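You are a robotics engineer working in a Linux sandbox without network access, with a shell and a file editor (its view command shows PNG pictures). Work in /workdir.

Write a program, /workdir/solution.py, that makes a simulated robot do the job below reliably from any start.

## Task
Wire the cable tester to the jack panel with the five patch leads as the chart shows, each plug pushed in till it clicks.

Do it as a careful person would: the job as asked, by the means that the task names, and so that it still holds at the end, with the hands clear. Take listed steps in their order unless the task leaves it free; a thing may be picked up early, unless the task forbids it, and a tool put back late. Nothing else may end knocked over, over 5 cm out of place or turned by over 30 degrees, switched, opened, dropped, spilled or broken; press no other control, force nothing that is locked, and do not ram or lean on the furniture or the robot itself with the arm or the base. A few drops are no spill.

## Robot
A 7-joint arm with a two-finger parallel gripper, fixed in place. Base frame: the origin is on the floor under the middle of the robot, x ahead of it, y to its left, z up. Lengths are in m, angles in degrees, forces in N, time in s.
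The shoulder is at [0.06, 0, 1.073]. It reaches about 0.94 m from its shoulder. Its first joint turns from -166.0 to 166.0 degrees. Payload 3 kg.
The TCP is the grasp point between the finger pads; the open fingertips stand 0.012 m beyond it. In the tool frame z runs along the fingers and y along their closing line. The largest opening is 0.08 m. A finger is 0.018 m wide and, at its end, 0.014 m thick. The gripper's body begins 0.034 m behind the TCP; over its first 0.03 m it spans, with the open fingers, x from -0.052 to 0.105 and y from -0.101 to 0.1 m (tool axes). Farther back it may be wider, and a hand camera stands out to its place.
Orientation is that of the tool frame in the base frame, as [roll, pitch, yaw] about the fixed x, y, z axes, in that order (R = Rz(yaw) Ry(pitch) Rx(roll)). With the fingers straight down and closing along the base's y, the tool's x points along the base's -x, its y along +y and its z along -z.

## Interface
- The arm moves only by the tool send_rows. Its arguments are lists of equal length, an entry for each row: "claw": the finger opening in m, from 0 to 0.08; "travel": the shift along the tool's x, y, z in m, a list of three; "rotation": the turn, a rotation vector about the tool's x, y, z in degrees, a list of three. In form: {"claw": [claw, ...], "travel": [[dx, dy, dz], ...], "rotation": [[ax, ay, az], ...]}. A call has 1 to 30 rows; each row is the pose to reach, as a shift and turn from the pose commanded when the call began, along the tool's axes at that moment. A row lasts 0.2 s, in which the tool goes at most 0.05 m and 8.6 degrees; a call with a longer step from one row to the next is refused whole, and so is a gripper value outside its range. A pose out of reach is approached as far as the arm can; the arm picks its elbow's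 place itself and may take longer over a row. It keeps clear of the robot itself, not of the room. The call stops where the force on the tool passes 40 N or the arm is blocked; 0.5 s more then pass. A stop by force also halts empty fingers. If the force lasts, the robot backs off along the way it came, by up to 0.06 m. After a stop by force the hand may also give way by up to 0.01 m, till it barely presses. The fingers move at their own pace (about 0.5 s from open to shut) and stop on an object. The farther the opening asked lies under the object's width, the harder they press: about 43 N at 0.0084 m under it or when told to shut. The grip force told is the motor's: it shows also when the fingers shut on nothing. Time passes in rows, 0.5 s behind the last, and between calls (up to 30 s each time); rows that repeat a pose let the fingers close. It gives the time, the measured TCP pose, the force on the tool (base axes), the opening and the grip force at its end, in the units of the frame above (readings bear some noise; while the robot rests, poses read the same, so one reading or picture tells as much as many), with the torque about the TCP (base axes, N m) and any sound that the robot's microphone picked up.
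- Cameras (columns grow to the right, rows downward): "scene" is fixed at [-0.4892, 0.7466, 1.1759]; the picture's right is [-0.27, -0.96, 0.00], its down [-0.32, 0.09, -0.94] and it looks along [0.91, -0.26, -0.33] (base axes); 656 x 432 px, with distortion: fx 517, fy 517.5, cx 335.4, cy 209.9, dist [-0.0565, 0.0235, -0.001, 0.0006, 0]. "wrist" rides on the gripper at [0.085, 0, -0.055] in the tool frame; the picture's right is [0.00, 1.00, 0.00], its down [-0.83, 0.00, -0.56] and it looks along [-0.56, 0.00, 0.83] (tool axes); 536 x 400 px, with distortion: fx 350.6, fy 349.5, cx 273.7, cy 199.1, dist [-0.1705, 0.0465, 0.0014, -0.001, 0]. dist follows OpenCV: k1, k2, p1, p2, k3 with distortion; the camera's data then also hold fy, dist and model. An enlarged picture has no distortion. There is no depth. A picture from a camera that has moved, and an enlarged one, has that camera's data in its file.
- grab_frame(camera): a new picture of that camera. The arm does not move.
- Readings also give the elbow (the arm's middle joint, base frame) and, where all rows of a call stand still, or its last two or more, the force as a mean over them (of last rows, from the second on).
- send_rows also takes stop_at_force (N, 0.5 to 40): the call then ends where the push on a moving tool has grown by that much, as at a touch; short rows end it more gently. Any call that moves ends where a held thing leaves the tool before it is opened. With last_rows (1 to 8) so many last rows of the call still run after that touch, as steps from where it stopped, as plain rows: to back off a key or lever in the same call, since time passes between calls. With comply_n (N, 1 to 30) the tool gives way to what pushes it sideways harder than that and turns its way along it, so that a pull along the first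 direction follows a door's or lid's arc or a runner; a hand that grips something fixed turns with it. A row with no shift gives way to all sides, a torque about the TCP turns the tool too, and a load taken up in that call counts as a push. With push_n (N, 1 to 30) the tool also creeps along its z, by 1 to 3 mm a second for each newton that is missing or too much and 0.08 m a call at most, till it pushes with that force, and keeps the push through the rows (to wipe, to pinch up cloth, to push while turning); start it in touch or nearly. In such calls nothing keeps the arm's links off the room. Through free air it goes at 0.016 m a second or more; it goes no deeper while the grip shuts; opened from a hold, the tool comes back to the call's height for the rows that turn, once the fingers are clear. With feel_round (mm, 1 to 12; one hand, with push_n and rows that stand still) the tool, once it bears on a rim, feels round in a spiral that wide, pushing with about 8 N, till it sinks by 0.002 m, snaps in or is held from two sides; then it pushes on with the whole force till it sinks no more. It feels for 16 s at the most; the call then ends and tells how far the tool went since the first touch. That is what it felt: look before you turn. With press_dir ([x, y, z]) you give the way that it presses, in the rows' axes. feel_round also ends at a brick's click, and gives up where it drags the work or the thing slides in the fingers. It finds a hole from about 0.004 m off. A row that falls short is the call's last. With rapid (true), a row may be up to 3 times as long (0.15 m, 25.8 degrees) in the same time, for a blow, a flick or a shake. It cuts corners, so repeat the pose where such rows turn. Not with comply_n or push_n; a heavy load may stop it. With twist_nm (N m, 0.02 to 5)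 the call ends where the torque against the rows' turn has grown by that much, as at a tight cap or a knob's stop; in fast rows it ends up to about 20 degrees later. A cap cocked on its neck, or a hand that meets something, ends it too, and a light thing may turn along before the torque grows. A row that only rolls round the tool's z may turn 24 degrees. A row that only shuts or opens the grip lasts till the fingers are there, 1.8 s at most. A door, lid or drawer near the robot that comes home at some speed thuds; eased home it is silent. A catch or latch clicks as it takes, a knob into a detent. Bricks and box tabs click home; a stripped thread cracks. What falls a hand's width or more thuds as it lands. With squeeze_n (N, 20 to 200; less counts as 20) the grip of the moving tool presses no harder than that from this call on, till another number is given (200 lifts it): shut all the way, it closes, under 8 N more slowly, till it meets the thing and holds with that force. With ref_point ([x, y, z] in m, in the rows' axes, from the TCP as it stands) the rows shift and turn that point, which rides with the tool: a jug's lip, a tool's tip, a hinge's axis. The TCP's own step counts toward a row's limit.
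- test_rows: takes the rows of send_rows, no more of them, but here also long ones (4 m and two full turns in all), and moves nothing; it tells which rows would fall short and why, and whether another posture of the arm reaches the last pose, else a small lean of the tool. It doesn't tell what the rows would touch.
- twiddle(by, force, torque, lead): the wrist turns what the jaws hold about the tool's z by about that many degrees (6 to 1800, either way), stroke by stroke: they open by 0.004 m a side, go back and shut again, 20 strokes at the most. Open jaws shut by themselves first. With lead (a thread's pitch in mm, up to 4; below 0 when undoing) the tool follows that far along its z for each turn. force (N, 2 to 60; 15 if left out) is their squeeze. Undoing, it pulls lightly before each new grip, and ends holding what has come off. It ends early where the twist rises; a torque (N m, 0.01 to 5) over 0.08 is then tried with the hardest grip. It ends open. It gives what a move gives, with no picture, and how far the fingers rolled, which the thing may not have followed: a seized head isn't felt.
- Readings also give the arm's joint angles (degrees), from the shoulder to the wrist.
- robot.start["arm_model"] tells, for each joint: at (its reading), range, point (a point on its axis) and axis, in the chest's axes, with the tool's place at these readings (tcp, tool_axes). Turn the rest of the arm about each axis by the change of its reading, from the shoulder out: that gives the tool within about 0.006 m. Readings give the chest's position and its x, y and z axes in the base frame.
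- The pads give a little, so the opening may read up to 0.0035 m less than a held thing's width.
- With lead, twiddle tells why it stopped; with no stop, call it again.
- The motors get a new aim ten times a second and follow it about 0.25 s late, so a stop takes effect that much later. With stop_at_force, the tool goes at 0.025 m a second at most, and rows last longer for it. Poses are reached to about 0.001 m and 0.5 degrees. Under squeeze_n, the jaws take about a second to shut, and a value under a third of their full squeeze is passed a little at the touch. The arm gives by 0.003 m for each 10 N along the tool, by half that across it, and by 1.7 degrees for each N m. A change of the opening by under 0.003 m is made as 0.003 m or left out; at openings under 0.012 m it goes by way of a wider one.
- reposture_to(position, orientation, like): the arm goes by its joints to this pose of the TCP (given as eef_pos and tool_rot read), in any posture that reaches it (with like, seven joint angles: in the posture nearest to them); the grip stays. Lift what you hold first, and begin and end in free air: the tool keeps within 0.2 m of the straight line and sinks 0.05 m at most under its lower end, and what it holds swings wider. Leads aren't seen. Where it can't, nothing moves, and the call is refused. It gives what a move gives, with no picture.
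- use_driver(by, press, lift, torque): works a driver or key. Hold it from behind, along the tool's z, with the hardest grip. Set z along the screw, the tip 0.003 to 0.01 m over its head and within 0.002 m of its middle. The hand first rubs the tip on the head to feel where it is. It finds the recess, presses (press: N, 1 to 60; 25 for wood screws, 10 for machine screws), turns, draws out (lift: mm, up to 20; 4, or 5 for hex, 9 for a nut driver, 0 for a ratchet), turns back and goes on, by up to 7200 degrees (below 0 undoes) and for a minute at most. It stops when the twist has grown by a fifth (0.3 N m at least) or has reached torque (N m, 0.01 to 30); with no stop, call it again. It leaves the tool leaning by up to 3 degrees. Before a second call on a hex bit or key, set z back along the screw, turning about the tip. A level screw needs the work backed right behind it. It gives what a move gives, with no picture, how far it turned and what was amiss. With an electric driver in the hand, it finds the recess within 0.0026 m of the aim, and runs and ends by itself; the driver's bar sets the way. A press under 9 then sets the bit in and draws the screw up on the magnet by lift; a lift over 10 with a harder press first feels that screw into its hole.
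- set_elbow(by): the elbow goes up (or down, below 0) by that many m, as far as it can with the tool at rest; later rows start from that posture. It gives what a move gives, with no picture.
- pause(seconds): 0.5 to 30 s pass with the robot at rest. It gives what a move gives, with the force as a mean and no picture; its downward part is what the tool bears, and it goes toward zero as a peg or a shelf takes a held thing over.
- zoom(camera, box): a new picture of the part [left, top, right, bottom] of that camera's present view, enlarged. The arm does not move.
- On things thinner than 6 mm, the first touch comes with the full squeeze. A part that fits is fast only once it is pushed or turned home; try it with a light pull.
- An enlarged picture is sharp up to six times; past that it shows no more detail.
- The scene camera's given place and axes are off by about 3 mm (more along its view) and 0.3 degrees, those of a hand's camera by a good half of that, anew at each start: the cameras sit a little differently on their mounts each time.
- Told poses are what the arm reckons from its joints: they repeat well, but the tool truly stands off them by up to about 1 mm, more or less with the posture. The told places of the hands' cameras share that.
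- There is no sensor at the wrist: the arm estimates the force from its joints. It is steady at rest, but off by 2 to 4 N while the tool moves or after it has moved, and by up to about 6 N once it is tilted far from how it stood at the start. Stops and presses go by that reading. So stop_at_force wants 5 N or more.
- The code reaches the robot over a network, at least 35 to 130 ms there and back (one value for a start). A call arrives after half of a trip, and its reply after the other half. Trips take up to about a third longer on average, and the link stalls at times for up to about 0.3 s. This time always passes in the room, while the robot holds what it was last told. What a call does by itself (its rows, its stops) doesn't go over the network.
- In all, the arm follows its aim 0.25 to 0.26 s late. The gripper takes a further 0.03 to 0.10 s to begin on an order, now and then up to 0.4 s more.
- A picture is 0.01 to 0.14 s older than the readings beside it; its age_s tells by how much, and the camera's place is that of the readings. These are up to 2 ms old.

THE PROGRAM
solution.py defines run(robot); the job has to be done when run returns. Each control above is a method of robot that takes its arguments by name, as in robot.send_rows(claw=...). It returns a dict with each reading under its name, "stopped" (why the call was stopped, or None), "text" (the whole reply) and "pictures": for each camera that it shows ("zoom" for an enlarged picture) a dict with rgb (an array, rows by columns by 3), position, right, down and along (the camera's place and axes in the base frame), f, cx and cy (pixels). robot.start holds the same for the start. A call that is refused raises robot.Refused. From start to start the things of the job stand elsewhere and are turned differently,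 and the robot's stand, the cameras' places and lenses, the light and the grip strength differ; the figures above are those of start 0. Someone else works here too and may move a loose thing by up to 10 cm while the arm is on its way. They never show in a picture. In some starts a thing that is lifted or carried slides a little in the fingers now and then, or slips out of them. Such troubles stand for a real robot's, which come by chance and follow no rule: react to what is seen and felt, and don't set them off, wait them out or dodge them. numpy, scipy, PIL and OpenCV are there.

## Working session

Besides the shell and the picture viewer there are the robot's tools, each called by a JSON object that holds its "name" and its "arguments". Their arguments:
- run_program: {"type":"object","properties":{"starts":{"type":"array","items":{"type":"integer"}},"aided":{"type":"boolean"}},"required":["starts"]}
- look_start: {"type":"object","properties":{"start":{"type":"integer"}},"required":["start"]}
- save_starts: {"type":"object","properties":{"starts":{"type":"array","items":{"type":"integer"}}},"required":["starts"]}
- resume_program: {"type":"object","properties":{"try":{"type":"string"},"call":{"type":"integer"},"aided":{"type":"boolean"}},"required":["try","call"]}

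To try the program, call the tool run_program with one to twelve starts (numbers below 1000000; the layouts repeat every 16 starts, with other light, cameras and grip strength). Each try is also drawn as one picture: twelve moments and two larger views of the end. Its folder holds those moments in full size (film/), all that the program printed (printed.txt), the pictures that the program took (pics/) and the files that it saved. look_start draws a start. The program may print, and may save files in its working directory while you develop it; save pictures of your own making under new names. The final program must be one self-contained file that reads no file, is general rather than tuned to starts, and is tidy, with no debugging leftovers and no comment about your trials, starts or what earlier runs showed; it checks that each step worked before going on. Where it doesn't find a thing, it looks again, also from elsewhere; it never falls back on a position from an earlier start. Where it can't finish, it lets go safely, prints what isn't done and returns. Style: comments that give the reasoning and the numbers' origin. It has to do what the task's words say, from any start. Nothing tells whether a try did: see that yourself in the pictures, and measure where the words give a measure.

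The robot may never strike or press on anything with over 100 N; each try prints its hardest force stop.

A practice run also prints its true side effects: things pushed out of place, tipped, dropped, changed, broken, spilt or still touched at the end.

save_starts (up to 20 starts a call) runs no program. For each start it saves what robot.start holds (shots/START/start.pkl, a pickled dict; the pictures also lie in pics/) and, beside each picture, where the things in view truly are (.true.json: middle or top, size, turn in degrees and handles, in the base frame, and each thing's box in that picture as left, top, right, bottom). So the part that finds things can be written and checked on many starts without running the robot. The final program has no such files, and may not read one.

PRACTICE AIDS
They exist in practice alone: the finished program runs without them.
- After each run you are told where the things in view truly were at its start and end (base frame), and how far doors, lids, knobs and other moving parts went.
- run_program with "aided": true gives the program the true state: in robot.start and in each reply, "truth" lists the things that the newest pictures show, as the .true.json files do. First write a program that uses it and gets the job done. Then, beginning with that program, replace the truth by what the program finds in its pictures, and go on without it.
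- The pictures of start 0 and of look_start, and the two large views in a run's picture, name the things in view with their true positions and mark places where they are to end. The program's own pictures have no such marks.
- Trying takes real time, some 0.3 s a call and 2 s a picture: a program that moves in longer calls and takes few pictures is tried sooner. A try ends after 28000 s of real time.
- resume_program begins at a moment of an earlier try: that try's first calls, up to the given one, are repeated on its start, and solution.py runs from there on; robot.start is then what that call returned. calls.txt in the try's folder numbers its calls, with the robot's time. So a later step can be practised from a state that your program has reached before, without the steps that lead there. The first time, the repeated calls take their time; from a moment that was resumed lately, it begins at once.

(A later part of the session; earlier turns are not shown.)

```bash
cd /workdir && cat dev/p7_choose.py
```

```text
# ------------------------------------------------- choosing the next move

# With this grip the hand leans back far enough to clear the box at the jack.
WIRING_GRIP = Grip(0, 25)
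# The pads turn a plug straight as they close. At 30 degrees that moves it 3.5 mm
# forward (by the square of the angle), and at 60 it all but slides out.
WIRING_SKEWS = (0, 15, -15, 30, -30)
# A twisted cord holds its plug up on an edge; a hand that is rolled can still
# take it by its sides. Its body then clears the bench by 7 mm, and the lower
# finger keeps it 3 mm higher on the plug.
ROLLED_GRIP, ROLL = Grip(0, 25, 0.003), 20
OTHER_GRIPS = [WIRING_GRIP, Grip(180, -25), Grip(0, 0), Grip(180, 0), Grip(180, 25), Grip(0, -25)]

# A lead is stiff and keeps the shape of a V. Pushed about on the bench, its
# free plug would slide over the edge, so it is lifted till it hangs and then
# laid down along the boxes.
HANG_HEIGHT = 0.5    # of the held plug; the free one hangs 0.42 m lower
HANG_BEHIND = 0.085  # the free plug hangs so far behind the held one
LAY_TURN = 55.0      # the held plug points so far away from the landing place
LANDING_BACK = 0.075  # the free plug lands so far behind the held one's last place
BEFORE_JACK = -0.05  # that place; the landing is then between the boxes and the bench's edge
LEG = 0.24           # from a plug's middle to the bend of the V
SHIFT_LIFT = 0.06    # takes the fingers over the cords that are wired
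LONGEST_SPAN = 0.29  # a free plug farther from the jack gets dragged to this


class Pinch:
    """How the fingers come down on a plug, or on its cord at a (point, heading)."""

    def __init__(self, plug, grip, skew, cord=None, roll=0):
        self.plug, self.grip, self.skew, self.on_cord = plug, grip, skew, cord is not None
        self.point, self.heading = cord or (plug.middle, plug.heading)
        heading, slant, lean = self.heading + skew, np.radians(abs(skew)), np.radians(abs(grip.lean))
        if self.on_cord:
            # A cord is thin, so the fingers' lowest corner goes right down to the bench.
            height = BENCH_Z + 0.013 * np.cos(lean) + 0.009 * np.sin(lean)
            pose = grip.pose(self.point - GRIP_AT[0] * level(heading), heading).at_height(height)
            thick = 0.004
        else:
            ahead = 0.0035 * min((skew / 30) ** 2, 1) * level(plug.heading)
            thick = 0.019 if roll else 2 * BODY[1]
            pose = grip.pose(self.point + ahead + (thick / 2 - BODY[1]) * UP, heading, roll=roll)
        self.pose = pose.unwound()
        # The thing's width across the 18 mm of the pads, and some 5 mm of air each side.
        self.claw = (thick + 0.008) / np.cos(slant) + 0.018 * np.tan(slant) + 0.003


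class Laying:
    """A way to lay a lead down. The held plug ends at `end` with `heading` (in the
    tester's axes), before a jack of `box` if one is given; the free one lands
    `chord` m to its left (side 1) or right (side -1)."""

    def __init__(self, end, heading, side, chord, box=None):
        self.end, self.heading, self.side, self.chord, self.box = end, heading, side, chord, box

    def places(self, points):
        """The tester's (x, y) for points given in the axes of the held plug at its end."""
        return self.end + np.asarray(points) @ turned(self.heading)[:2, :2].T

    def way(self):
        """The held plug's (x, y, height, turn, pitch) in the tester's axes. Up high the
        hand is kept upright, where the arm has the most room to move."""
        turn, upright = -LAY_TURN * self.side, -WIRING_GRIP.lean
        x, y = (-LANDING_BACK, self.side * self.chord) + HANG_BEHIND * level(turn)[:2]
        way = np.array([(x, y, HANG_HEIGHT, turn, upright),
                        (x, y, 0.42, turn, upright),
                        (-0.03, 0.45 * y, 0.28, turn, upright),
                        (-0.02, 0, 0.16, 0.6 * turn, -15),
                        (0, 0, 0.09, 0, 0)])
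        way[:, :2] = self.places(way[:, :2])
        way[:, 3] += self.heading
        return way

    def landing(self):
        """Where the free plug may come to lie: within some 3 cm of its aim."""
        spans = np.arange(min(self.chord, LONGEST_SPAN) - 0.03, self.chord + 0.03, 0.01)
        return self.places(grid([-0.09, -0.06, -0.03], self.side * spans))

    def shape(self):
        """Points along the V as it comes to lie."""
        bend = (-0.03 - np.sqrt(LEG ** 2 - self.chord ** 2 / 4), self.side * self.chord / 2)
        return self.places(np.vstack([along((0, 0), bend, 8),
                                      along((-0.06, self.side * self.chord), bend, 8)]))


class Bench:
    """What the latest pictures show, and which moves that allows."""

    def __init__(self, tester, panel, chart):
        self.tester, self.panel, self.chart = tester, panel, chart
        self.boxes = (tester, panel)
        self.box_blocks = tester.blocks() + panel.blocks()
        # The chart stands somewhere behind the boxes; the hand keeps out of there.
        self.chart_block = (tester.origin, tester.axes, (0.12, -0.42, -0.05), (0.5, 0.18, 0.24))
        self.seated = {}  # (colour, box) -> the side on which that plug's partner was laid
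        self.failed = []  # the poses of pinches that came to nothing
        self.sights, self.plan, self.plugs = [], None, []

    def jack(self, colour, box):
        return box.jack(self.chart[colour][box is self.panel])

    def jack_y(self, colour, box):
        return self.tester.local(self.jack(colour, box))[1]

    def ends_in(self, colour):
        return [box for box in self.boxes if (colour, box) in self.seated]

    def loose(self, colour):
        return [plug for plug in self.plugs if plug.colour == colour]

    def holding(self, x, y, height, turn, pitch=0.0):
        """The hand's pose that has the held plug at a place in the tester's axes."""
        return WIRING_GRIP.pose(self.tester.point(x, y, height - JACK_HEIGHT),
                                self.tester.heading + turn, pitch).unwound()

    # Reading the pictures.

    def sight(self, view, pose, claw):
        hulls = [origin + block(low - 0.002, high + 0.002, 0.05) @ axes.T
                 for origin, axes, low, high in self.box_blocks]
        return Sight(view, hulls + np.split(pose.position + finger_points(claw) @ pose.axes.T, 2))

    def may_hold_plug(self, place):
        x, y, _ = self.tester.local(place)
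        behind_boxes = x > 0.1 and -0.42 < y < 0.16
        return self.plan.inside(place) > -0.012 and x < 0.28 and not behind_boxes

    def in_jack(self, plug, sight):
        """Whether a plug that seems to lie on the bench is really one up in a jack."""
        pixel = sight.view.project(plug.middle)
        there = sight.view.at_height(pixel, self.tester.origin[2])
        return any(np.linalg.norm(self.seat(*end) - there) < 0.015 for end in self.seated)

    def seat(self, colour, box):
        """The middle of a plug that is home: its body touches the bezel."""
        return self.jack(colour, box) - BODY[0] * box.axes[:, 0]

    def shown_in(self, colour, box, sight, most_bare):
        """Whether a picture shows the plug's colour where its body should be.
        Other leads may cross it, so only the bare bench or box speak against it."""
        points = self.seat(colour, box) + grid(np.arange(-0.014, 0.009, 0.002), span(0.004, 0.002),
                                               [0.004]) @ box.axes.T
        shown = sight.labels_at(points, True)
        return alike(shown, colour).mean() > 0.35 and np.isin(shown, (UNSEEN, MAT, OTHER)).mean() < most_bare

    def take_in(self, sights):
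        self.sights, self.plan = sights, Plan(self.tester, sights)
        found = distinct([plug for sight in sights for plug in sight.plugs(self.may_hold_plug)
                          if not self.in_jack(plug, sight)])
        due = {colour: 2 - len(self.ends_in(colour)) for colour in NAMES}
        # The count of the loose plugs settles what their brightness leaves open.
        pale = [plug for plug in found if plug.colour >= WHITE][:due[WHITE] + due[GREY]]
        whites = np.clip(sum(p.colour == WHITE for p in pale), len(pale) - due[GREY], due[WHITE])
        for k, plug in enumerate(sorted(pale, key=lambda p: -p.shine)):
            plug.colour = WHITE if k < whites else GREY
        self.plugs = pale + [plug for colour in (RED, YELLOW, BLUE)
                             for plug in [p for p in found if p.colour == colour][:due[colour]]]

    def across_jacks(self, colour):
        """Whether a loose lead hangs across the jacks. Pale ones do not stand out from the bezels."""
        count = 0
        for box in self.boxes if colour < WHITE else ():
            points = box.origin + grid([0.0], span(box.offsets[0] + 0.012, 0.002),
                                       span(0.014, 0.002)) @ box.axes.T
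            sight = min(self.sights, key=lambda s: np.linalg.norm(s.view.project(box.origin) - s.view.centre))
            # The face and the bezels mirror the leads, but dimmer than the mat.
            paint = sight.view.sample(sight.view.colour, sight.view.project(points))
            count += ((paint.max(1) > 0.95 * sight.mat_level) & (sight.labels_at(points, True) == colour)).sum()
        return count > 10

    # Where the hand can go.

    def room(self, colour):
        return self.plan.room(colour, [plug.middle + 0.02 * plug.axes[:, 0] for plug in self.loose(colour)])

    def hand_fits(self, pose, claw, margin=0.0):
        # A plug in a jack counts by its core, as the hand may pass it closer than a box.
        plugs = [(self.jack(colour, box), box.axes, (-0.034, -0.003, -JACK_HEIGHT), (0, 0.003, -0.002))
                 for colour, box in self.seated]
        return (pose.reach_left > margin and
                room_for(pose, claw, self.box_blocks + [self.chart_block] + plugs) > 0.006 + margin)

    def fingers_fit(self, pinch):
        """Whether nothing but the pinched thing lies under and between the fingers."""
        pose = pinch.pose
        tip = (pose.position + 0.0125 * pose.axes[:, 2]) * (1, 1, 0) + BENCH_Z * UP
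        points = tip + grid(span(0.012, 0.002), span(pinch.claw / 2 + 0.016, 0.002),
                            [0.0]) @ turned(pose.heading).T
        x, y, _ = ((points - pinch.point) @ turned(pinch.heading)).T
        # Seen from aside, a plug's top shows up to 7 mm beyond its foot.
        beside = np.abs(y) > (0.007 if pinch.on_cord else np.where(x > BOOT_END, 0.014, 0.009))
        return (self.plan.at(self.plan.leads, points[beside]) > 0).sum() < 3

    def fits(self, pinch):
        return (not any(pinch.pose.near(pose, 0.012, 18) for pose in self.failed)
                and self.fingers_fit(pinch) and self.hand_fits(pinch.pose, pinch.claw))

    def wiring_pinch(self, plug):
        """The straightest pinch with which this plug can go into a jack, or None."""
        return next(filter(self.fits, (Pinch(plug, WIRING_GRIP, s) for s in WIRING_SKEWS)), None)

    def cord_of(self, plug):
        """(point, heading) along the first 12 cm of a plug's cord, as far as it can be followed."""
        point, heading = plug.middle + BOOT_END * level(plug.heading), plug.heading
        turns = span(40, 2.5)
        for _ in range(10):
            fan = np.array([point - 0.012 * level(heading + turn) for turn in turns])
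            runs, count = ndimage.label(alike(self.plan.at(self.plan.leads, fan), plug.colour))
            if count == 0:
                return
            # Where cords meet, this one is the one that goes on straightest.
            heading += min((turns[runs == k + 1].mean() for k in range(count)), key=abs)
            point = point - 0.012 * level(heading)
            yield point, heading

    def free_place(self, plug, room):
        """Whether a plug could lie there and be taken for wiring."""
        length = plug.middle + np.outer(span(0.02, 0.01), level(plug.heading))
        return (self.plan.inside(plug.middle) > 0.03 and self.plan.at(room, length).min() > 0.03
                and all(np.linalg.norm(plug.middle - self.jack(plug.colour, box)) < LONGEST_SPAN + 0.02
                        for box in self.ends_in(plug.colour))
                and any(self.hand_fits(p.pose, p.claw, 0.009)
                        for p in (Pinch(plug, WIRING_GRIP, s) for s in WIRING_SKEWS)))

    def shifting(self, plug):
        """For a plug that lies badly: any pinch, and the shortest shift to a good place."""
        room = self.room(plug.colour)
        others = [p.middle for p in self.plugs if np.linalg.norm(p.middle - plug.middle) > 0.012]
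        shifts = grid(span(0.16, 0.01), span(0.16, 0.02), [0.0]) @ self.tester.axes.T
        shifts = [s for s in sorted(shifts, key=np.linalg.norm) if np.linalg.norm(s) > 0.015
                  and all(np.linalg.norm(plug.middle + s - other) > 0.05 for other in others)]
        good = (s for s in shifts if self.free_place(Plug(plug.colour, plug.middle + s, plug.heading), room))
        shifts = list(itertools.islice(good, 6))
        # The straighter the pinch and the nearer to the plug, the surer the plug follows.
        ways = sorted(itertools.product(enumerate([None, *self.cord_of(plug)]), span(60, 15)),
                      key=lambda way: abs(way[1]) + 35 * np.sqrt(way[0][0]))
        pinches = (Pinch(plug, grip, skew, cord) for (_, cord), skew in ways for grip in OTHER_GRIPS)
        for pinch in filter(self.fits, pinches):
            for shift in shifts:
                if all(self.hand_fits(pinch.pose.shifted(by), pinch.claw)
                       for by in (shift / 2 + SHIFT_LIFT * UP, shift)):
                    return pinch, shift
        return None, None

    def approach(self, plug):
        """(pinch, shift): no shift if the plug can be wired at once, no pinch if it cannot be had."""
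        pinch = self.wiring_pinch(plug)
        return (pinch, None) if pinch else self.shifting(plug)

    # Which lead to begin, and how.

    def on_mat(self, places):
        """Points on the bench for places (x, y) in the tester's axes."""
        return self.tester.origin + places @ self.tester.axes[:, :2].T + (BODY[2] - JACK_HEIGHT) * UP

    def crowding(self, room, places):
        """From 0 where no other lead is within 4 cm of the places, to 1 right on them."""
        return np.clip(1 - self.plan.at(room, self.on_mat(places)) / 0.04, 0, 1).mean()

    def can_lay(self, laying):
        poses = [self.holding(*place) for place in laying.way()]
        return (poses[0].reach_left > 0.05 and all(pose.reach_left > 0 for pose in poses)
                and abs(poses[0].heading - poses[-1].heading) < 180
                and self.plan.inside(self.on_mat(laying.landing())).min() > 0.02)

    def layings(self, colour, side):
        """(cost, laying) for each way to lay a lead to a jack, its free plug on this side."""
        room = self.room(colour)
        for box, chord in itertools.product(self.boxes, (0.22, 0.25, 0.28, 0.31, 0.34)):
            laying = Laying((BEFORE_JACK, self.jack_y(colour, box)), 0, side, chord, box)
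            if self.can_lay(laying):
                # Laid away from the other box, the lead has to be turned over later.
                turned_over = (side > 0) != (box is self.panel)
                yield 12 * self.crowding(room, laying.landing()) + turned_over + 15 * abs(chord - 0.28), laying

    def parkings(self, colour, side):
        """(cost, laying) for the best ways to lay a lead beside the boxes, all of it on the mat."""
        room = self.room(colour)
        others = np.array([p.middle for p in self.plugs if p.colour != colour]).reshape(-1, 1, 3)
        ends = grid(np.arange(-0.12, 0.01, 0.03), np.arange(-0.66, 0.43, 0.03))
        # The boxes and all that lies behind them; a plug there could not be seen.
        taken = (self.tester.origin, self.tester.axes, (0.0, -0.39, -0.1), (0.5, 0.125, 0.1))
        for chord in (0.14, 0.18):
            choices = []
            for end, heading in itertools.product(ends, range(135, 226, 15)):
                laying = Laying(end, heading, side, chord)
                shape = self.on_mat(laying.shape())
                # The held plug is put down exactly; the rest may stray by several centimetres.
                spare = min(self.plan.inside(shape[2:]).min(), gap_to(shape, *taken))
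                if spare > 0.035:
                    covered = (np.linalg.norm(others - shape, axis=2).min(1) < 0.04).sum()
                    choices.append((covered + 4 * self.crowding(room, laying.landing())
                                    + 2 * self.crowding(room, laying.shape()) - 100 * min(spare, 0.08), laying))
            for cost, laying in sorted(choices, key=lambda choice: choice[0]):
                plug = Plug(colour, self.on_mat(laying.end), self.tester.heading + laying.heading)
                if self.can_lay(laying) and self.free_place(plug, room):
                    yield cost, laying
                    break

    def burial(self, colour):
        """How many other loose plugs this lead would cover once it is wired. Those
        up to 7 cm beside it count in part, as the hand needs room there too."""
        left, right = (self.jack_y(colour, box) for box in self.boxes)
        places = (self.tester.local(p.middle) for p in self.plugs if p.colour != colour)
        return sum(np.clip(1 + min(y - right, left - y) / 0.07, 0, 1) for x, y, _ in places if x < 0)

    def openings(self):
        """(cost, plug, laying) for each way to begin a lead."""
        for plug in self.plugs:
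            pinch, shift = self.approach(plug)
            if pinch is None:
                continue
            cost = abs(pinch.skew) / 60 if shift is None else 2 + 35 * np.linalg.norm(shift)
            cost += 5 * self.burial(plug.colour)
            cost += 4 * sum(np.linalg.norm(pose.position - plug.middle) < 0.025 for pose in self.failed)
            # A lead that hangs across the jacks would be in the way of the others.
            cost -= 12 * self.across_jacks(plug.colour)
            # The V lies down without a twist when the free plug keeps to its side.
            sides = [np.sign((other.middle - plug.middle) @ plug.axes[:, 1])
                     for other in self.loose(plug.colour) if other is not plug]
            for side in sides or (-1, 1):
                for more, laying in self.layings(plug.colour, side):
                    yield cost + more + 2 * (not sides), plug, laying
```

```bash
cd /workdir && cat dev/p8_job.py; cat dev/dbg.py
```

```text
# ----------------------------------------------------------------- the job

TRAVEL_Z = 0.93   # TCP height at which the hand, leaning or not, clears both boxes
BETWEEN_PLUGS = 0.024  # an opening with which the fingers fit between plugs in their jacks
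PUSH_FORCE = 30   # N, the most that the arm keeps up by itself
# (pitch in degrees, spiral in mm) for each push. A plug that lay on a cord is
# held nose up or down and jams; each push straightens it by some 4 degrees.
PUSHES = ((0, 4), (0, 7), (8, 6), (-7, 7))
PATIENCE = 4      # rounds for a lead's free end before the lead is laid anew
ROUNDS = 70       # ten plugs, and ample to spare for shifting and second tries


class NothingToTake(Trouble):
    """The pictures show no way to go on."""


class Job:
    def __init__(self, robot):
        self.robot, self.arm = robot, Arm(robot)
        self.bench = None
        self.calibrated = False
        self.held = None  # the pinch in which a plug is held
        # What has been tried, so as to try otherwise: for each lead its layings,
        # and the rounds spent on its free end since the last of them.
        self.laid = collections.defaultdict(list)
        self.spent = collections.Counter()

    # Finding the boxes and the chart.

    def look_from(self, pose):
        self.arm.claw = OPEN  # keeps the fingers at the picture's sides
        self.arm.travel(pose.pulled_in(0.33, 0.72))
        self.arm.unwind()
        self.calibrated = self.calibrated or self.arm.calibrate()
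        return self.arm.look()

    def tester_views(self):
        """Pictures toward the tester: where the fixed camera shows it, else all round."""
        def glimpses():
            yield tester_glimpse(View(self.robot.start["pictures"]["scene"]))
            for bearing in (0, 45, 90, -45, -90):
                ground = SHOULDER * (1, 1, 0) + 0.55 * level(bearing) + BENCH_Z * UP
                yield tester_glimpse(self.look_from(camera_pose(ground, bearing, 0.5)))

        for place in glimpses():
            for aside in (0, -20, 20) if place is not None else ():
                yield self.look_from(camera_pose(place, bearing_of(place) + aside, 0.38))

    def find_tester(self):
        tester = Box("tester", 5, 0.101, 0.10, 0.062)
        for view in self.tester_views():
            place = tester_glimpse(view)
            if place is not None and place_tester(tester, view, place) > 0.5:
                tester.search(view, grid(span(0.01, 0.002), span(0.012, 0.0015), [0.0]), span(5, 1), 1.0)
                if np.median(tester.fit(view)) > 0.4:
                    return tester
        raise Trouble("the tester was not found")

    def find_panel(self, tester):
        """The panel stands in line with the tester, on its right."""
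        panel = Box("panel", 6, 0.113, 0.05, 0.049)
        for y, distance in ((-0.2, 0.36), (-0.3, 0.36), (-0.25, 0.42)):
            view = self.look_from(camera_pose(tester.point(y=y), tester.heading, distance))
            panel.origin, panel.heading = tester.point(y=-0.3), tester.heading
            panel.search(view, grid(span(0.03, 0.002), span(0.09, 0.0015), [0.0]), span(6, 2), 1.0)
            # One jack astray, five bezels would still fit; so the worst one decides.
            if panel.fit(view).min() > 0.3:
                return panel
        raise Trouble("the jack panel was not found")

    def find_chart(self, tester):
        """The chart stands behind the boxes."""
        for y, height in itertools.product((-0.12, -0.04, -0.2), (0.11, 0.14)):
            chart = read_chart(self.look_from(
                camera_pose(tester.point(0.28, y, height), tester.heading, 0.42, 22)))
            if chart:
                return chart
        raise Trouble("the chart could not be read")

    def measure(self, box):
        """Fit the jacks from close by, as a plug has only a millimetre or two of play."""
        for aside in (0.0, 0.02, -0.02):
            pose = Pose(box.point(-0.085, aside, 0.085), box.heading, 15).unwound()
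            self.arm.travel(pose.at_height(0.97))
            self.arm.move(pose)
            met = box.fit(self.arm.look())
            self.arm.move(pose.at_height(0.97))
            if np.median(met) > 0.7:
                return
        raise Trouble(f"the jacks of the {box.name} could not be made out")

    def get_bearings(self):
        tester = self.find_tester()
        panel = self.find_panel(tester)
        chart = self.find_chart(tester)
        for box in (tester, panel):
            self.measure(box)
        self.bench = Bench(tester, panel, chart)

    # Looking for the leads.

    def sight_from(self, pose):
        view = self.look_from(pose)
        return self.bench.sight(view, self.arm.pose, self.arm.width)

    def overview(self, *places):
        """Sights of these places (x, y in the tester's axes), the nearest end first."""
        targets = sorted((self.bench.tester.point(x, y, -JACK_HEIGHT) for x, y in places), key=bearing_of)
        if bearing_of(self.arm.pose.position) > bearing_of(np.mean(targets, 0)):
            targets.reverse()
        return [self.sight_from(camera_pose(t, bearing_of(t), 0.42, -5)) for t in targets]

    def check_jacks(self, sights):
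        """Strike off any plug that has been pulled out again; in doubt, a close look decides."""
        bench = self.bench
        for end in list(bench.seated):
            if not any(bench.shown_in(*end, sight, 0.15) for sight in sights):
                close = self.sight_from(camera_pose(bench.seat(*end), end[1].heading, 0.26, -8))
                if not bench.shown_in(*end, close, 0.4):
                    del bench.seated[end]

    def survey(self):
        """Look over the whole bench; from further places too while a plug is missing."""
        bench = self.bench
        sights = self.overview((-0.05, 0.3), (-0.05, -0.11), (-0.05, -0.5))
        self.check_jacks(sights)
        bench.take_in(sights)
        for places in (((-0.12, -0.3), (-0.12, 0.1)), ((0.1, 0.3), (0.1, -0.56))):
            if len(bench.plugs) + len(bench.seated) < 2 * len(NAMES):
                bench.take_in(bench.sights + self.overview(*places))

    def look_closely(self, plug, heading):
        """The plug as it lies now, seen from just above."""
        arm, bench = self.arm, self.bench
        outward = bearing_of(plug.middle)
        poses = [camera_pose(plug.middle, h, distance, tilt) for h, distance, tilt in
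                 ((heading, 0.22, -8), (outward, 0.24, -5), (outward, 0.27, 12))]
        pose = next((p for p in poses if bench.hand_fits(p, OPEN, 0.015)), None)
        if pose is None:
            return plug
        arm.travel(pose.at_height(max(pose.position[2], TRAVEL_Z)))
        arm.unwind()
        arm.move(pose)
        sight = bench.sight(arm.look(), arm.pose, arm.width)
        bench.plan = Plan(bench.tester, bench.sights + [sight])
        seen = sight.plug_near(plug.colour, plug.middle)
        if seen and np.linalg.norm(seen.middle - plug.middle) < 0.012:
            seen.colour = plug.colour
            return seen
        # Lying against its partner, a plug has no clear outline; but it is still there.
        body = plug.middle + grid(span(0.009, 0.003), span(0.003, 0.003), [0.0]) @ plug.axes.T
        if alike(sight.labels_at(body), plug.colour).mean() > 0.9:
            return plug
        raise Trouble(f"the {NAMES[plug.colour]} plug is not where it was")

    # Handling a plug.

    def holds(self, widths):
        return widths[0] < self.arm.width < widths[1]

    def take(self, pinch):
        """Come down from above, gently at the last, and close the fingers."""
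        arm, pose, name = self.arm, pinch.pose, NAMES[pinch.plug.colour]
        over = [pose.shifted(height * UP) for height in (0.08, 0.06, 0.045, 0.032, 0.022)]
        self.bench.failed.append(pose)  # till it has worked
        arm.claw = pinch.claw
        arm.move(arm.pose.at_height(max(arm.pose.position[2], TRAVEL_Z)))
        arm.travel(Pose(pose.position, pose.heading, pose.tilt).at_height(TRAVEL_Z).pulled_in(0.0, 0.75))
        arm.unwind()
        if not (arm.can_reach(over[0], over[-1], pose) and arm.move(*over)):
            raise Trouble(f"the {name} plug is out of reach")
        arm.settle(over[-1], 0.001)
        arm.move(pose, step=0.0025, stop_at_force=7)
        if pose.roll and arm.pose.near(pose, 0.007, 2.0):
            # The lower finger stands on the bench and rises as it closes; the hand follows down.
            arm.set_claw(HELD_AT_ALL[1])
            arm.move(pose, step=0.0025, stop_at_force=7)
        if not arm.pose.near(pose, 0.003, 2.0):
            raise Trouble(f"the fingers did not get down beside the {name} plug")
        arm.set_claw(0.0)
        if not self.holds(HELD_CORD if pinch.on_cord else HELD_AT_ALL):
            raise Trouble(f"the fingers missed the {name} plug")
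        self.bench.failed.pop()
        self.held = pinch

    def take_flat(self, pinch):
        """Take a plug by its sides; where it stands on an edge, with the hand rolled."""
        self.take(pinch)
        if self.arm.width < HELD_FLAT[1]:
            return
        for roll in (ROLL, -ROLL):
            rolled = Pinch(pinch.plug, ROLLED_GRIP, pinch.skew, roll=roll)
            if not self.holds(HELD_FLAT) and self.bench.fits(rolled):
                self.let_go(rolled.claw)
                with contextlib.suppress(Trouble):  # the hand's low end may come down on a lead
                    self.take(rolled)
        if self.held is None:
            self.let_go(self.arm.width + 0.012)
            self.take(pinch)

    def carry(self, *way):
        """Falling short of a way point does no harm; losing the plug or meeting something does."""
        arm, width = self.arm, self.arm.width
        arm.move(*way, step=0.025, turn=6.0)
        if arm.width < width / 2:
            name, self.held = NAMES[self.held.plug.colour], None
            raise Trouble(f"the {name} plug slipped out of the fingers")
        if arm.reply["stopped"]:
            raise Trouble(f"the arm was stopped: {arm.reply['stopped']}")

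    def let_go(self, claw):
        """Open and draw back along the fingers, then rise."""
        arm = self.arm
        arm.set_claw(claw)
        self.held = None
        back = arm.pose.shifted(-0.03 * arm.axes[:, 2])
        arm.move(back, back.at_height(max(back.position[2], TRAVEL_Z)))

    def set_down(self, pose):
        """Lower what is held to the pose at which it would be gripped, and let go."""
        self.carry(pose.shifted(0.02 * UP))
        self.arm.move(pose.shifted(0.002 * UP), step=0.004, stop_at_force=6)
        self.let_go(self.arm.width + 0.012)

    def take_for_wiring(self, plug):
        """True with the plug in the fingers, False if it has only been moved to a better place."""
        bench, planned = self.bench, self.bench.approach(plug)[0].pose
        pinch, shift = bench.approach(self.look_closely(plug, planned.heading))
        if pinch is None:
            bench.failed.append(planned)
            raise Trouble(f"the {NAMES[plug.colour]} plug cannot be gripped where it lies")
        if shift is None:
            self.take_flat(pinch)
            return True
        self.take(pinch)
        lifted = pinch.pose.shifted(SHIFT_LIFT * UP)
        self.carry(lifted, lifted.shifted(shift))
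        self.set_down(pinch.pose.shifted(shift))
        return False

    def lay(self, laying):
        """Lift the lead till it hangs free, which untwists it, and lay it down."""
        arm, bench = self.arm, self.bench
        self.laid[self.held.plug.colour].append(laying)
        low = arm.pose.at_height(BENCH_Z + 0.11)
        upright = Pose(low.position, low.heading)
        self.carry(low, upright.at_height(BENCH_Z + 0.21).pulled_in(0.34, 0.72),
                   upright.at_height(BENCH_Z + HANG_HEIGHT + 0.01).pulled_in(0.36, 0.58))
        hanging, *down = [bench.holding(*place) for place in laying.way()]
        self.carry(*round_the_base(arm.pose, hanging))
        arm.unwind()
        self.robot.pause(seconds=2)  # the swinging dies down
        self.carry(*down)

    def plug_in(self, box, side):
        """Push the held plug into its jack of this box till it clicks."""
        arm, bench, colour = self.arm, self.bench, self.held.plug.colour
        if not self.holds(HELD_FLAT):
            raise Trouble(f"the {NAMES[colour]} plug has turned in the fingers")
        ahead = level(box.heading)
        # 10 mm of air allow for a plug that has slid forward in the fingers.
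        nose = bench.jack(colour, box) - 0.01 * ahead
        for pitch, spiral in PUSHES:
            middle = nose - NOSE_END * turned(box.heading, pitch)[:, 0]
            ready = self.held.grip.pose(middle, box.heading, pitch).unwound()
            self.carry(ready.shifted(-0.004 * ahead), ready)
            arm.settle(ready)
            if not arm.pose.near(ready, 0.002, 1.5):
                raise Trouble(f"the arm fell short of the {box.name}")
            if arm.push(ahead, PUSH_FORCE, spiral):
                bench.seated[colour, box] = side
                self.let_go(BETWEEN_PLUGS)
                return
            self.carry(arm.pose.shifted(((ready.position - arm.pose.position) @ ahead - 0.004) * ahead))
        raise Trouble(f"the {NAMES[colour]} plug did not click into the {box.name}")

    def unplug(self, colour, box):
        """Take a plug out of its jack again."""
        arm, bench = self.arm, self.bench
        pinch = Pinch(Plug(colour, bench.seat(colour, box), box.heading), WIRING_GRIP, 0)
        back = pinch.pose.shifted(-0.03 * pinch.pose.axes[:, 2])
        arm.claw = BETWEEN_PLUGS
        arm.travel(back.at_height(TRAVEL_Z))
        arm.unwind()
        if not (arm.move(back) and arm.move(pinch.pose, step=0.0025, stop_at_force=7)):
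            raise Trouble(f"the fingers did not get down beside the {NAMES[colour]} plug")
        arm.set_claw(0.0)
        if not self.holds(HELD_AT_ALL):
            raise Trouble(f"the fingers missed the {NAMES[colour]} plug")
        self.held = pinch
        del bench.seated[colour, box]
        arm.move(pinch.pose.shifted(-0.03 * level(box.heading)), step=0.004)

    # The order of the work.

    def cheapest(self, choices):
        """Of (cost, colour, laying, ...) the best; a laying that has been tried costs more."""
        def cost(choice):
            base, colour, laying = choice[:3]
            return base + sum(4 + (old.chord == laying.chord) for old in self.laid[colour]
                              if (old.box, old.side) == (laying.box, laying.side))

        return min(choices, key=cost, default=None)

    def park(self, sides):
        """Lay the held lead down beside the boxes. Let go before them, it would
        hang half over the bench's edge and might slide off."""
        bench, colour = self.bench, self.held.plug.colour
        choice = self.cheapest((cost, colour, laying) for side in sides
                               for cost, laying in bench.parkings(colour, side))
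        if choice:
            laying = choice[2]
            self.lay(laying)
            self.set_down(bench.holding(*laying.end, BODY[2], laying.heading))

    def begin_lead(self):
        choice = self.cheapest((cost, plug.colour, laying, plug)
                               for cost, plug, laying in self.bench.openings())
        if choice is None:
            self.bench.failed.clear()  # with nothing else left, those are worth another try
            raise NothingToTake("no lead is in sight that could be taken")
        _, colour, laying, plug = choice
        if self.take_for_wiring(plug):
            self.first_end(colour, laying)

    def first_end(self, colour, laying):
        self.spent[colour] = 0
        if not self.holds(HELD_FLAT):
            self.park((-1, 1))
            raise Trouble(f"the {NAMES[colour]} plug lay on its side")
        try:
            self.lay(laying)
            self.plug_in(laying.box, laying.side)
        except Trouble:
            if self.held:
                self.park([laying.side])
            raise

    def second_end(self, colour, box, side):
        arm, bench = self.arm, self.bench
        start, end = bench.tester.local(arm.pose.position)[1], bench.jack_y(colour, box)
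        # High enough to pass over the plugs that are in already.
        self.carry(arm.pose.at_height(BENCH_Z + 0.12), bench.holding(-0.06, (start + end) / 2, 0.13, 0),
                   bench.holding(-0.05, end, 0.11, 0))
        self.plug_in(box, side)

    def finish_lead(self, colour):
        """Wire the free end; if it is not to be had, take the other out and lay the lead anew."""
        bench = self.bench
        first, = bench.ends_in(colour)
        side = bench.seated[colour, first]
        self.spent[colour] += 1
        free = next((plug for plug in bench.loose(colour) if bench.approach(plug)[0]), None)
        if free is None or self.spent[colour] > PATIENCE:
            # A lead with a twist in it may lie down better the other way.
            choice = self.cheapest((cost + 2 * (way != side), colour, laying) for way in (-1, 1)
                                   for cost, laying in bench.layings(colour, way))
            if choice is None:
                raise NothingToTake(f"there is no room to lay the {NAMES[colour]} lead")
            self.unplug(colour, first)
            self.first_end(colour, choice[2])
        elif self.take_for_wiring(free):
            if not self.holds(HELD_FLAT):
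                self.spent[colour] = PATIENCE
                self.let_go(self.held.claw)
                raise Trouble(f"the {NAMES[colour]} plug lies on its side")
            self.second_end(colour, bench.panel if first is bench.tester else bench.tester, -side)

    def clear_hand(self):
        """Put down whatever is still held, at the nearest free place, and lift the hand clear."""
        arm, bench, pinch = self.arm, self.bench, self.held
        if pinch is None:
            self.let_go(max(arm.claw, arm.width + 0.012))
            return
        colour, here = pinch.plug.colour, arm.pose
        heading, room = here.heading - pinch.grip.facing, bench.room(colour)
        spots = [Plug(colour, bench.tester.point(x, y, BODY[2] - JACK_HEIGHT), heading)
                 for x, y in grid([-0.08, -0.1, -0.12], np.arange(-0.6, 0.4, 0.02))]
        poses = {spot: Pose(pinch.grip.pose(spot.middle, heading).position, here.heading, pinch.pose.tilt)
                 for spot in spots}
        spot = min(spots, key=lambda s: (not bench.hand_fits(poses[s], pinch.claw),
                                         not bench.free_place(s, room),
                                         np.linalg.norm(s.middle - here.position)))
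        try:
            self.carry(here.at_height(max(here.position[2], BENCH_Z + 0.11)), poses[spot].shifted(0.1 * UP))
            self.set_down(poses[spot])
        except Trouble:
            self.let_go(BETWEEN_PLUGS)

    def missing(self):
        return [(colour, box) for colour in NAMES for box in self.bench.boxes
                if (colour, box) not in self.bench.seated]

    def wire_all(self):
        idle = 0
        for _ in range(ROUNDS):
            try:
                self.survey()
                if not self.missing():
                    return
                begun = [colour for colour in NAMES if len(self.bench.ends_in(colour)) == 1]
                if begun:
                    self.finish_lead(begun[0])
                else:
                    self.begin_lead()
                idle = 0
            except (Trouble, self.robot.Refused) as trouble:
                idle = idle + 1 if isinstance(trouble, NothingToTake) else 0
                if idle == 3:
                    print(f"Giving up, as {trouble}.")
                    return
                print(f"Trying again, as {trouble}.")
                self.clear_hand()


def run(robot):
    job = Job(robot)
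    try:
        job.get_bearings()
    except Trouble as trouble:
        print(f"Nothing is wired, as {trouble}.")
        return
    job.wire_all()
    for colour, box in job.missing():
        print(f"Not done: the {NAMES[colour]} lead is not in the {box.name}.")
    if not job.missing():
        print("All five leads are wired as the chart shows.")


# ================= practice add-on (not part of the final program)
import pickle, time
T0=time.process_time()
DBG=dict(n=0,truth=[],t0=time.time())
def _J(a): return str(np.round(a.reply['joint angles']).astype(int).tolist()).replace(' ','')
def _mm(B,p): return np.round(B.tester.local(np.array(p))*1000).astype(int).tolist()
def _keep(tag,job,v):
    DBG['n']+=1;arm=job.arm;B=job.bench
    pickle.dump(dict(rgb=v.rgb,position=v.origin,right=v.axes[0],down=v.axes[1],along=v.axes[2],f=v.focal[0],fy=v.focal[1],cx=v.centre[0],cy=v.centre[1],dist=v.dist,tcp=arm.pose.position,axes=arm.axes,width=arm.width,truth=DBG['truth'],
        T=B and (B.tester.origin,B.tester.heading),P=B and (B.panel.origin,B.panel.heading),seated=B and {(c,b.name):s for (c,b),s in B.seated.items()}),open(f"{DBG['n']:03d}_{tag}.pkl",'wb'))
def _look(self):
    r=self.robot.grab_frame(camera='wrist');DBG['truth']=r.get('truth',[])
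    v=View(r['pictures']['wrist'],self.axes@self.camera_shift);_keep('L',DBG['job'],v);return v
Arm.look=_look
def _true(colour,near):
    ts=[t for t in DBG['truth'] if t['name']==NAMES[colour]+' patch plug']
    return min(ts,key=lambda t:np.linalg.norm(t['centre']-near),default=None)
def _wrap(cls,name,before=None,after=None):
    f=getattr(cls,name)
    def g(self,*a,**k):
        if before: before(self,*a)
        r=f(self,*a,**k)
        if after: after(self,r,*a)
        return r
    setattr(cls,name,g)
def _log(*a):
    open('log.txt','a').write(f"[{DBG['job'].arm.reply['t']:.0f}s #{DBG['n']} c{DBG['calls']}] "+' '.join(str(x) for x in a)+'\n')
DBG['calls']=0
class _Spy:
    def __init__(s,r): s.r=r
    def __getattr__(s,n):
        v=getattr(s.r,n)
        if n in ('start','Refused'): return v
        def g(**k):
            DBG['calls']+=1
            try: r=v(**k)
            except s.r.Refused as e: _log('REFUSED',n,e);raise
            if 'joint angles' in r: open('joints.txt','a').write(f"{DBG['calls']} {n} {np.round(r['joint angles']).astype(int).tolist()} {r['eef_pos']} {r['wrist_force']}\n")
            if n=='pause' and 'truth' in s.r.start: DBG['calls']+=1;s.r.grab_frame(camera='scene')
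            if n=='reposture_to': DBG['rep']=DBG.get('rep',0)+1
            if r.get('stopped') and n!='test_rows':
                key=__import__('re').sub(r'[0-9.]+','#',r['stopped'])
                DBG.setdefault('why',collections.Counter())[key[:90]]+=1
                if not ('stop_at_force' in k or 'push_n' in k) or 'passed' in key or 'block' in key or DBG['why'][key[:90]]==1: _log('STOPPED',n,[x for x in k if x not in ('claw','travel','rotation')],r['stopped'][:130],r['wrist_force'],r['eef_pos'])
            if 'heard' in r['text'] and 'snap' not in r['text']: _log('HEARD',[l for l in r['text'].split('\n') if 'heard' in l])
            return r
        return g
_init=Job.__init__
def _i(self,robot): DBG['job']=self;_init(self,_Spy(robot))
Job.__init__=_i
def _sv(j,r):
    B=j.bench;_log('survey',len(B.sights),'seated',''.join(NAMES[c][0]+b.name[0].upper()+' ' for c,b in B.seated),'|',' '.join(f"{NAMES[p.colour][0]}{_mm(B,p.middle)[:2]}h{wrap(p.heading-B.tester.heading):.0f}" for p in sorted(B.plugs,key=lambda p:p.colour)).replace(', ',','))
_wrap(Job,'survey',after=_sv)
def _lc(j,r,plug,h):
    t=_true(plug.colour,plug.middle)
    _log(' close',NAMES[plug.colour],'sc',round(r.score,2),'moved',np.round((r.middle-plug.middle)@plug.axes*1000,1)[:2],*(['err',np.round((r.middle-t['centre'])@r.axes*1000+(1,0,0),1),round(wrap(r.heading-t['yaw']-90)),'size',t['size'],'tilt',t['tilt'],t['foot_top_z']] if t else []))
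_wrap(Job,'look_closely',after=_lc)
_wrap(Job,'take',before=lambda j,p:_log(' take',NAMES[p.plug.colour],p.grip.facing,p.grip.lean,'skew',p.skew,'cord'*p.on_cord,'twist',round(p.pose.twist),*(['roll',p.pose.roll] if p.pose.roll else [])),after=lambda j,r,p:_log('  w',j.arm.width,'F',j.arm.reply['grasp_force'],'dz',round((j.arm.pose.position[2]-p.pose.position[2])*1000,1),_J(j.arm)))
_wrap(Job,'lay',before=lambda j,l:_log(' lay',l.box.name if l.box else 'K',l.side,l.chord,*([] if l.box else [np.round(l.end*1000),l.heading])))
_wrap(Job,'set_down',before=lambda j,p:_log(' set down',_mm(j.bench,p.position)))
_wrap(Job,'unplug',before=lambda j,c,b:_log(' UNPLUG',NAMES[c],b.name))
def _pre(arm,d,f,s):
    j=DBG['job']
    if 'truth' in j.robot.start:
        arm.look();want=arm.pose.position-(turned(heading_of(d),arm.pose.tilt-25)@GRIP_AT)
        t=_true(j.held.plug.colour,want)
        if t: _log('  in hand',np.round((t['centre']-want)@turned(heading_of(d))*1000-(1,0,0),1),'tilt',t['tilt'],'yaw',round(wrap(t['yaw']+90-heading_of(d))),'w',arm.width)
    DBG['p0']=arm.pose.position
def _post(arm,r,d,f,s):
    _log('  push',f,s,r,np.round((arm.pose.position-DBG['p0'])@turned(heading_of(d))*1000,1),_J(arm),'' if r else str(arm.reply['stopped'])[18:70])
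_wrap(Arm,'push',_pre,_post)
def _mv(arm,r,*way):
    if not r and not arm.reply['stopped']: _log('  short',np.round((way[-1].position-arm.pose.position)*1000),round(way[-1].heading-arm.pose.heading),_J(arm))
_wrap(Arm,'move',after=_mv)
_print=print
def print(*a): _log('PRINT',*a);_print(*a)
_run=run
def run(robot):
    try: _run(robot)
    finally: _log('end; real',round(time.time()-DBG['t0']),'cpu',round(time.process_time()-T0),'repostures',DBG.get('rep'),dict(DBG.get('why',{})))
```

```bash
cd /workdir && ls runs | tail -20; ls runs/028* | head -30; cat dev/show.py dev/brief.py dev/common.py dev/mkres.py dev/sub.py; ls dev
```

```text
025_start48
025_start49
025_start52
025_start57
025_start59
025_start60
025_start61
025_start63
026_start48
027_start44
027_start48
027_start60
028_start64
028_start65
028_start68
028_start73
028_start75
028_start76
028_start77
028_start79
runs/028_start64:
001_L.pkl
002_L.pkl
003_L.pkl
004_L.pkl
005_L.pkl
006_L.pkl
007_L.pkl
008_L.pkl
009_L.pkl
010_L.pkl
011_L.pkl
012_L.pkl
013_L.pkl
014_L.pkl
015_L.pkl
016_L.pkl
017_L.pkl
018_L.pkl
019_L.pkl
020_L.pkl
021_L.pkl
022_L.pkl
023_L.pkl
024_L.pkl
025_L.pkl
026_L.pkl
027_L.pkl
028_L.pkl
029_L.pkl
# show.py cols run:n[:c] ...   (c = centre crop x2)
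import sys,pickle,glob,cv2,numpy as np
cols=int(sys.argv[1]);ims=[]
for a in sys.argv[2:]:
    run,n,*c=a.split(':');run=run.replace('/','_start')
    im=pickle.load(open(glob.glob(f'/workdir/runs/{run}/{int(n):03d}_L.pkl')[0],'rb'))['rgb'].copy()
    if c: im=cv2.resize(im[100:300,140:408],(536,400),interpolation=cv2.INTER_CUBIC)
    cv2.putText(im,a,(5,20),0,.7,(255,0,255),2);ims.append(im)
while len(ims)%cols: ims.append(ims[0]*0)
cv2.imwrite('/workdir/pics/t.png',np.vstack([np.hstack(ims[i:i+cols]) for i in range(0,len(ims),cols)])[...,::-1])
# brief.py run/start colour : compact history of one lead
import sys,re
run=sys.argv[1].replace('/','_start');c=sys.argv[2];on=False;out=[];cur=''
for l in open(f'/workdir/runs/{run}/log.txt'):
    n=re.match(r'\[\d+s #(\d+) c(\d+)\]',l);l=l.split('] ',1)[1].strip()
    if l.startswith('survey'):
        if on: out.append(cur)
        on=False;cur=f"c{n[2]} "+''.join(re.findall(r' %s[TP]'%c[0],l.split('|')[0]))+''.join(re.findall(r' %s\[\S+'%c[0],l.split('|')[1]))+' >';continue
    if c in l: on=True
    m=re.match(r'close \w+ sc (\S+).*tilt (\d+) \[(\S+), (\S+)\]',l)
    if m: cur+=f" #{n[1]} t{m[2]} top{float(m[4])*1000-740:.0f}"
    elif l.startswith('take'): cur+=' '+','.join(l.replace('skew','').replace('twist ','tw').split()[2:])
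    elif l.startswith('w '): cur+=f" w{float(l.split()[1])*1000:.1f}"
    elif l.startswith('lay'): cur+=' L'+l[4].upper()+l.split(' ',2)[2].replace('.0 ','/')
    elif l.startswith('push'): cur+=' p'+l.split()[3][0]+l.split('[')[1].split()[0]
    elif l.startswith('in hand'): cur+=' ih'+re.sub(r'\s+',',',l[8:].split(' w ')[0].replace('tilt ','t').replace('yaw ','y'))
    elif l.startswith('PRINT'): cur+=' !'+l.replace(c,'').replace('the ','').replace(' plug','')[23:50]
    elif l.startswith('set down'): cur+=' sd'
    elif l.startswith(('UNPLUG','short','HEARD')): cur+=' '+l[:6]
print('\n'.join(out))
import sys,pickle,glob,time,os;sys.path.insert(0,'/workdir/dev')
from lib import *
np.set_printoptions(linewidth=200,suppress=True,precision=3)
RUNS=sorted(glob.glob('/workdir/runs/009*')+glob.glob('/workdir/runs/01[01]*'),key=lambda r:int(r.split('start')[1])%16)
CH={WHITE:(2,0),YELLOW:(0,1),RED:(1,4),BLUE:(3,5),GREY:(4,2)}
def pose_of(d):
    h,ro,dip=Rotation.from_matrix(d['axes']@np.diag([-1.,1,-1])).as_euler('ZXY',degrees=True);return Pose(d['tcp'],h,-dip,ro)
def boxes(t,p):
    T=Box('tester',5,.101,.1,.062);T.origin,T.heading=t;P=Box('panel',6,.113,.05,.049);P.origin,P.heading=p;return T,P
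def first(L):
    r=RUNS[L];a,b=[pickle.load(open(r+f'/{n}.pkl','rb')) for n in ('L3','L4')]
    B=Bench(*boxes((a['origin'],a['heading']),(b['origin'],b['heading'])),CH)
    ds=[pickle.load(open(r+f'/{o}.pkl','rb')) for o in ('O0','O1','O2')]
    B.sights=[B.sight(View(d),pose_of(d),0.08) for d in ds];return B
def load(run,ns):
    ds=[pickle.load(open(glob.glob(f'/workdir/runs/{run}/{n:03d}_L.pkl')[0],'rb')) for n in ns]
    B=Bench(*boxes(ds[0]['T'],ds[0]['P']),CH)
    B.seated={(c,B.tester if b=='tester' else B.panel):s for (c,b),s in ds[-1]['seated'].items()}
    return B,[B.sight(View(d),pose_of(d),d['width']) for d in ds],ds
PAL=np.array([(0,0,0),(20,90,60),(90,60,90),(255,0,0),(255,255,0),(0,80,255),(255,255,255),(140,140,140)],np.uint8)
# mkres.py run/start n body-file : dev/e_res.py = mkjob from picture n + body
import sys,pickle,glob
run=sys.argv[1].replace('/','_start');d=pickle.load(open(glob.glob(f'/workdir/runs/{run}/{int(sys.argv[2]):03d}_L.pkl')[0],'rb'))
s=f'''
def mkjob(robot):
    j=Job(robot);T=Box('tester',5,.101,.1,.062);T.origin,T.heading=np.array({d['T'][0].tolist()}),{float(d['T'][1])};P=Box('panel',6,.113,.05,.049);P.origin,P.heading=np.array({d['P'][0].tolist()}),{float(d['P'][1])}
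    j.bench=Bench(T,P,{{WHITE:(2,0),YELLOW:(0,1),RED:(1,4),BLUE:(3,5),GREY:(4,2)}})
    j.bench.seated={{(c,T if b=='tester' else P):s for (c,b),s in { {k:float(v) for k,v in d['seated'].items()} }.items()}}
    return j
'''
open('/workdir/dev/e_res.py','w').write(s+open(sys.argv[3]).read())
def sub(path,pairs):
    s=open(path).read()
    for a,b in pairs:
        if isinstance(a,tuple):
            i=s.index(a[0]);j=s.index(a[1],i) if a[1] else len(s);s=s[:i]+b+s[j:]
        else:
            assert s.count(a)==1,(path,a,s.count(a));s=s.replace(a,b)
    open(path,'w').write(s)
b_park.py
base.py
brief.py
closeset.py
common.py
dbg.py
e1.py
e10.py
e2.py
e20.py
e21.py
e3.py
e30.py
e4.py
e5.py
e6.py
e7.py
e8.py
e9.py
e_res.py
ebase.py
lib.py
mkres.py
mont.py
p1_geom.py
p2_arm.py
p3_boxes.py
p4_plan.py
p5_see.py
p6_chart.py
p7_choose.py
p8_job.py
res.py
show.py
showc.py
sub.py
t_all.py
t_chart.py
t_choose.py
t_close.py
t_close2.py
t_close3.py
t_col.py
t_face.py
t_fing.py
t_fing2.py
t_gl.py
t_lab.py
t_lay.py
t_map.py
t_open.py
t_pale.py
t_park.py
t_plug.py
t_roll.py
t_room.py
t_room2.py
t_seat.py
tri.py
```

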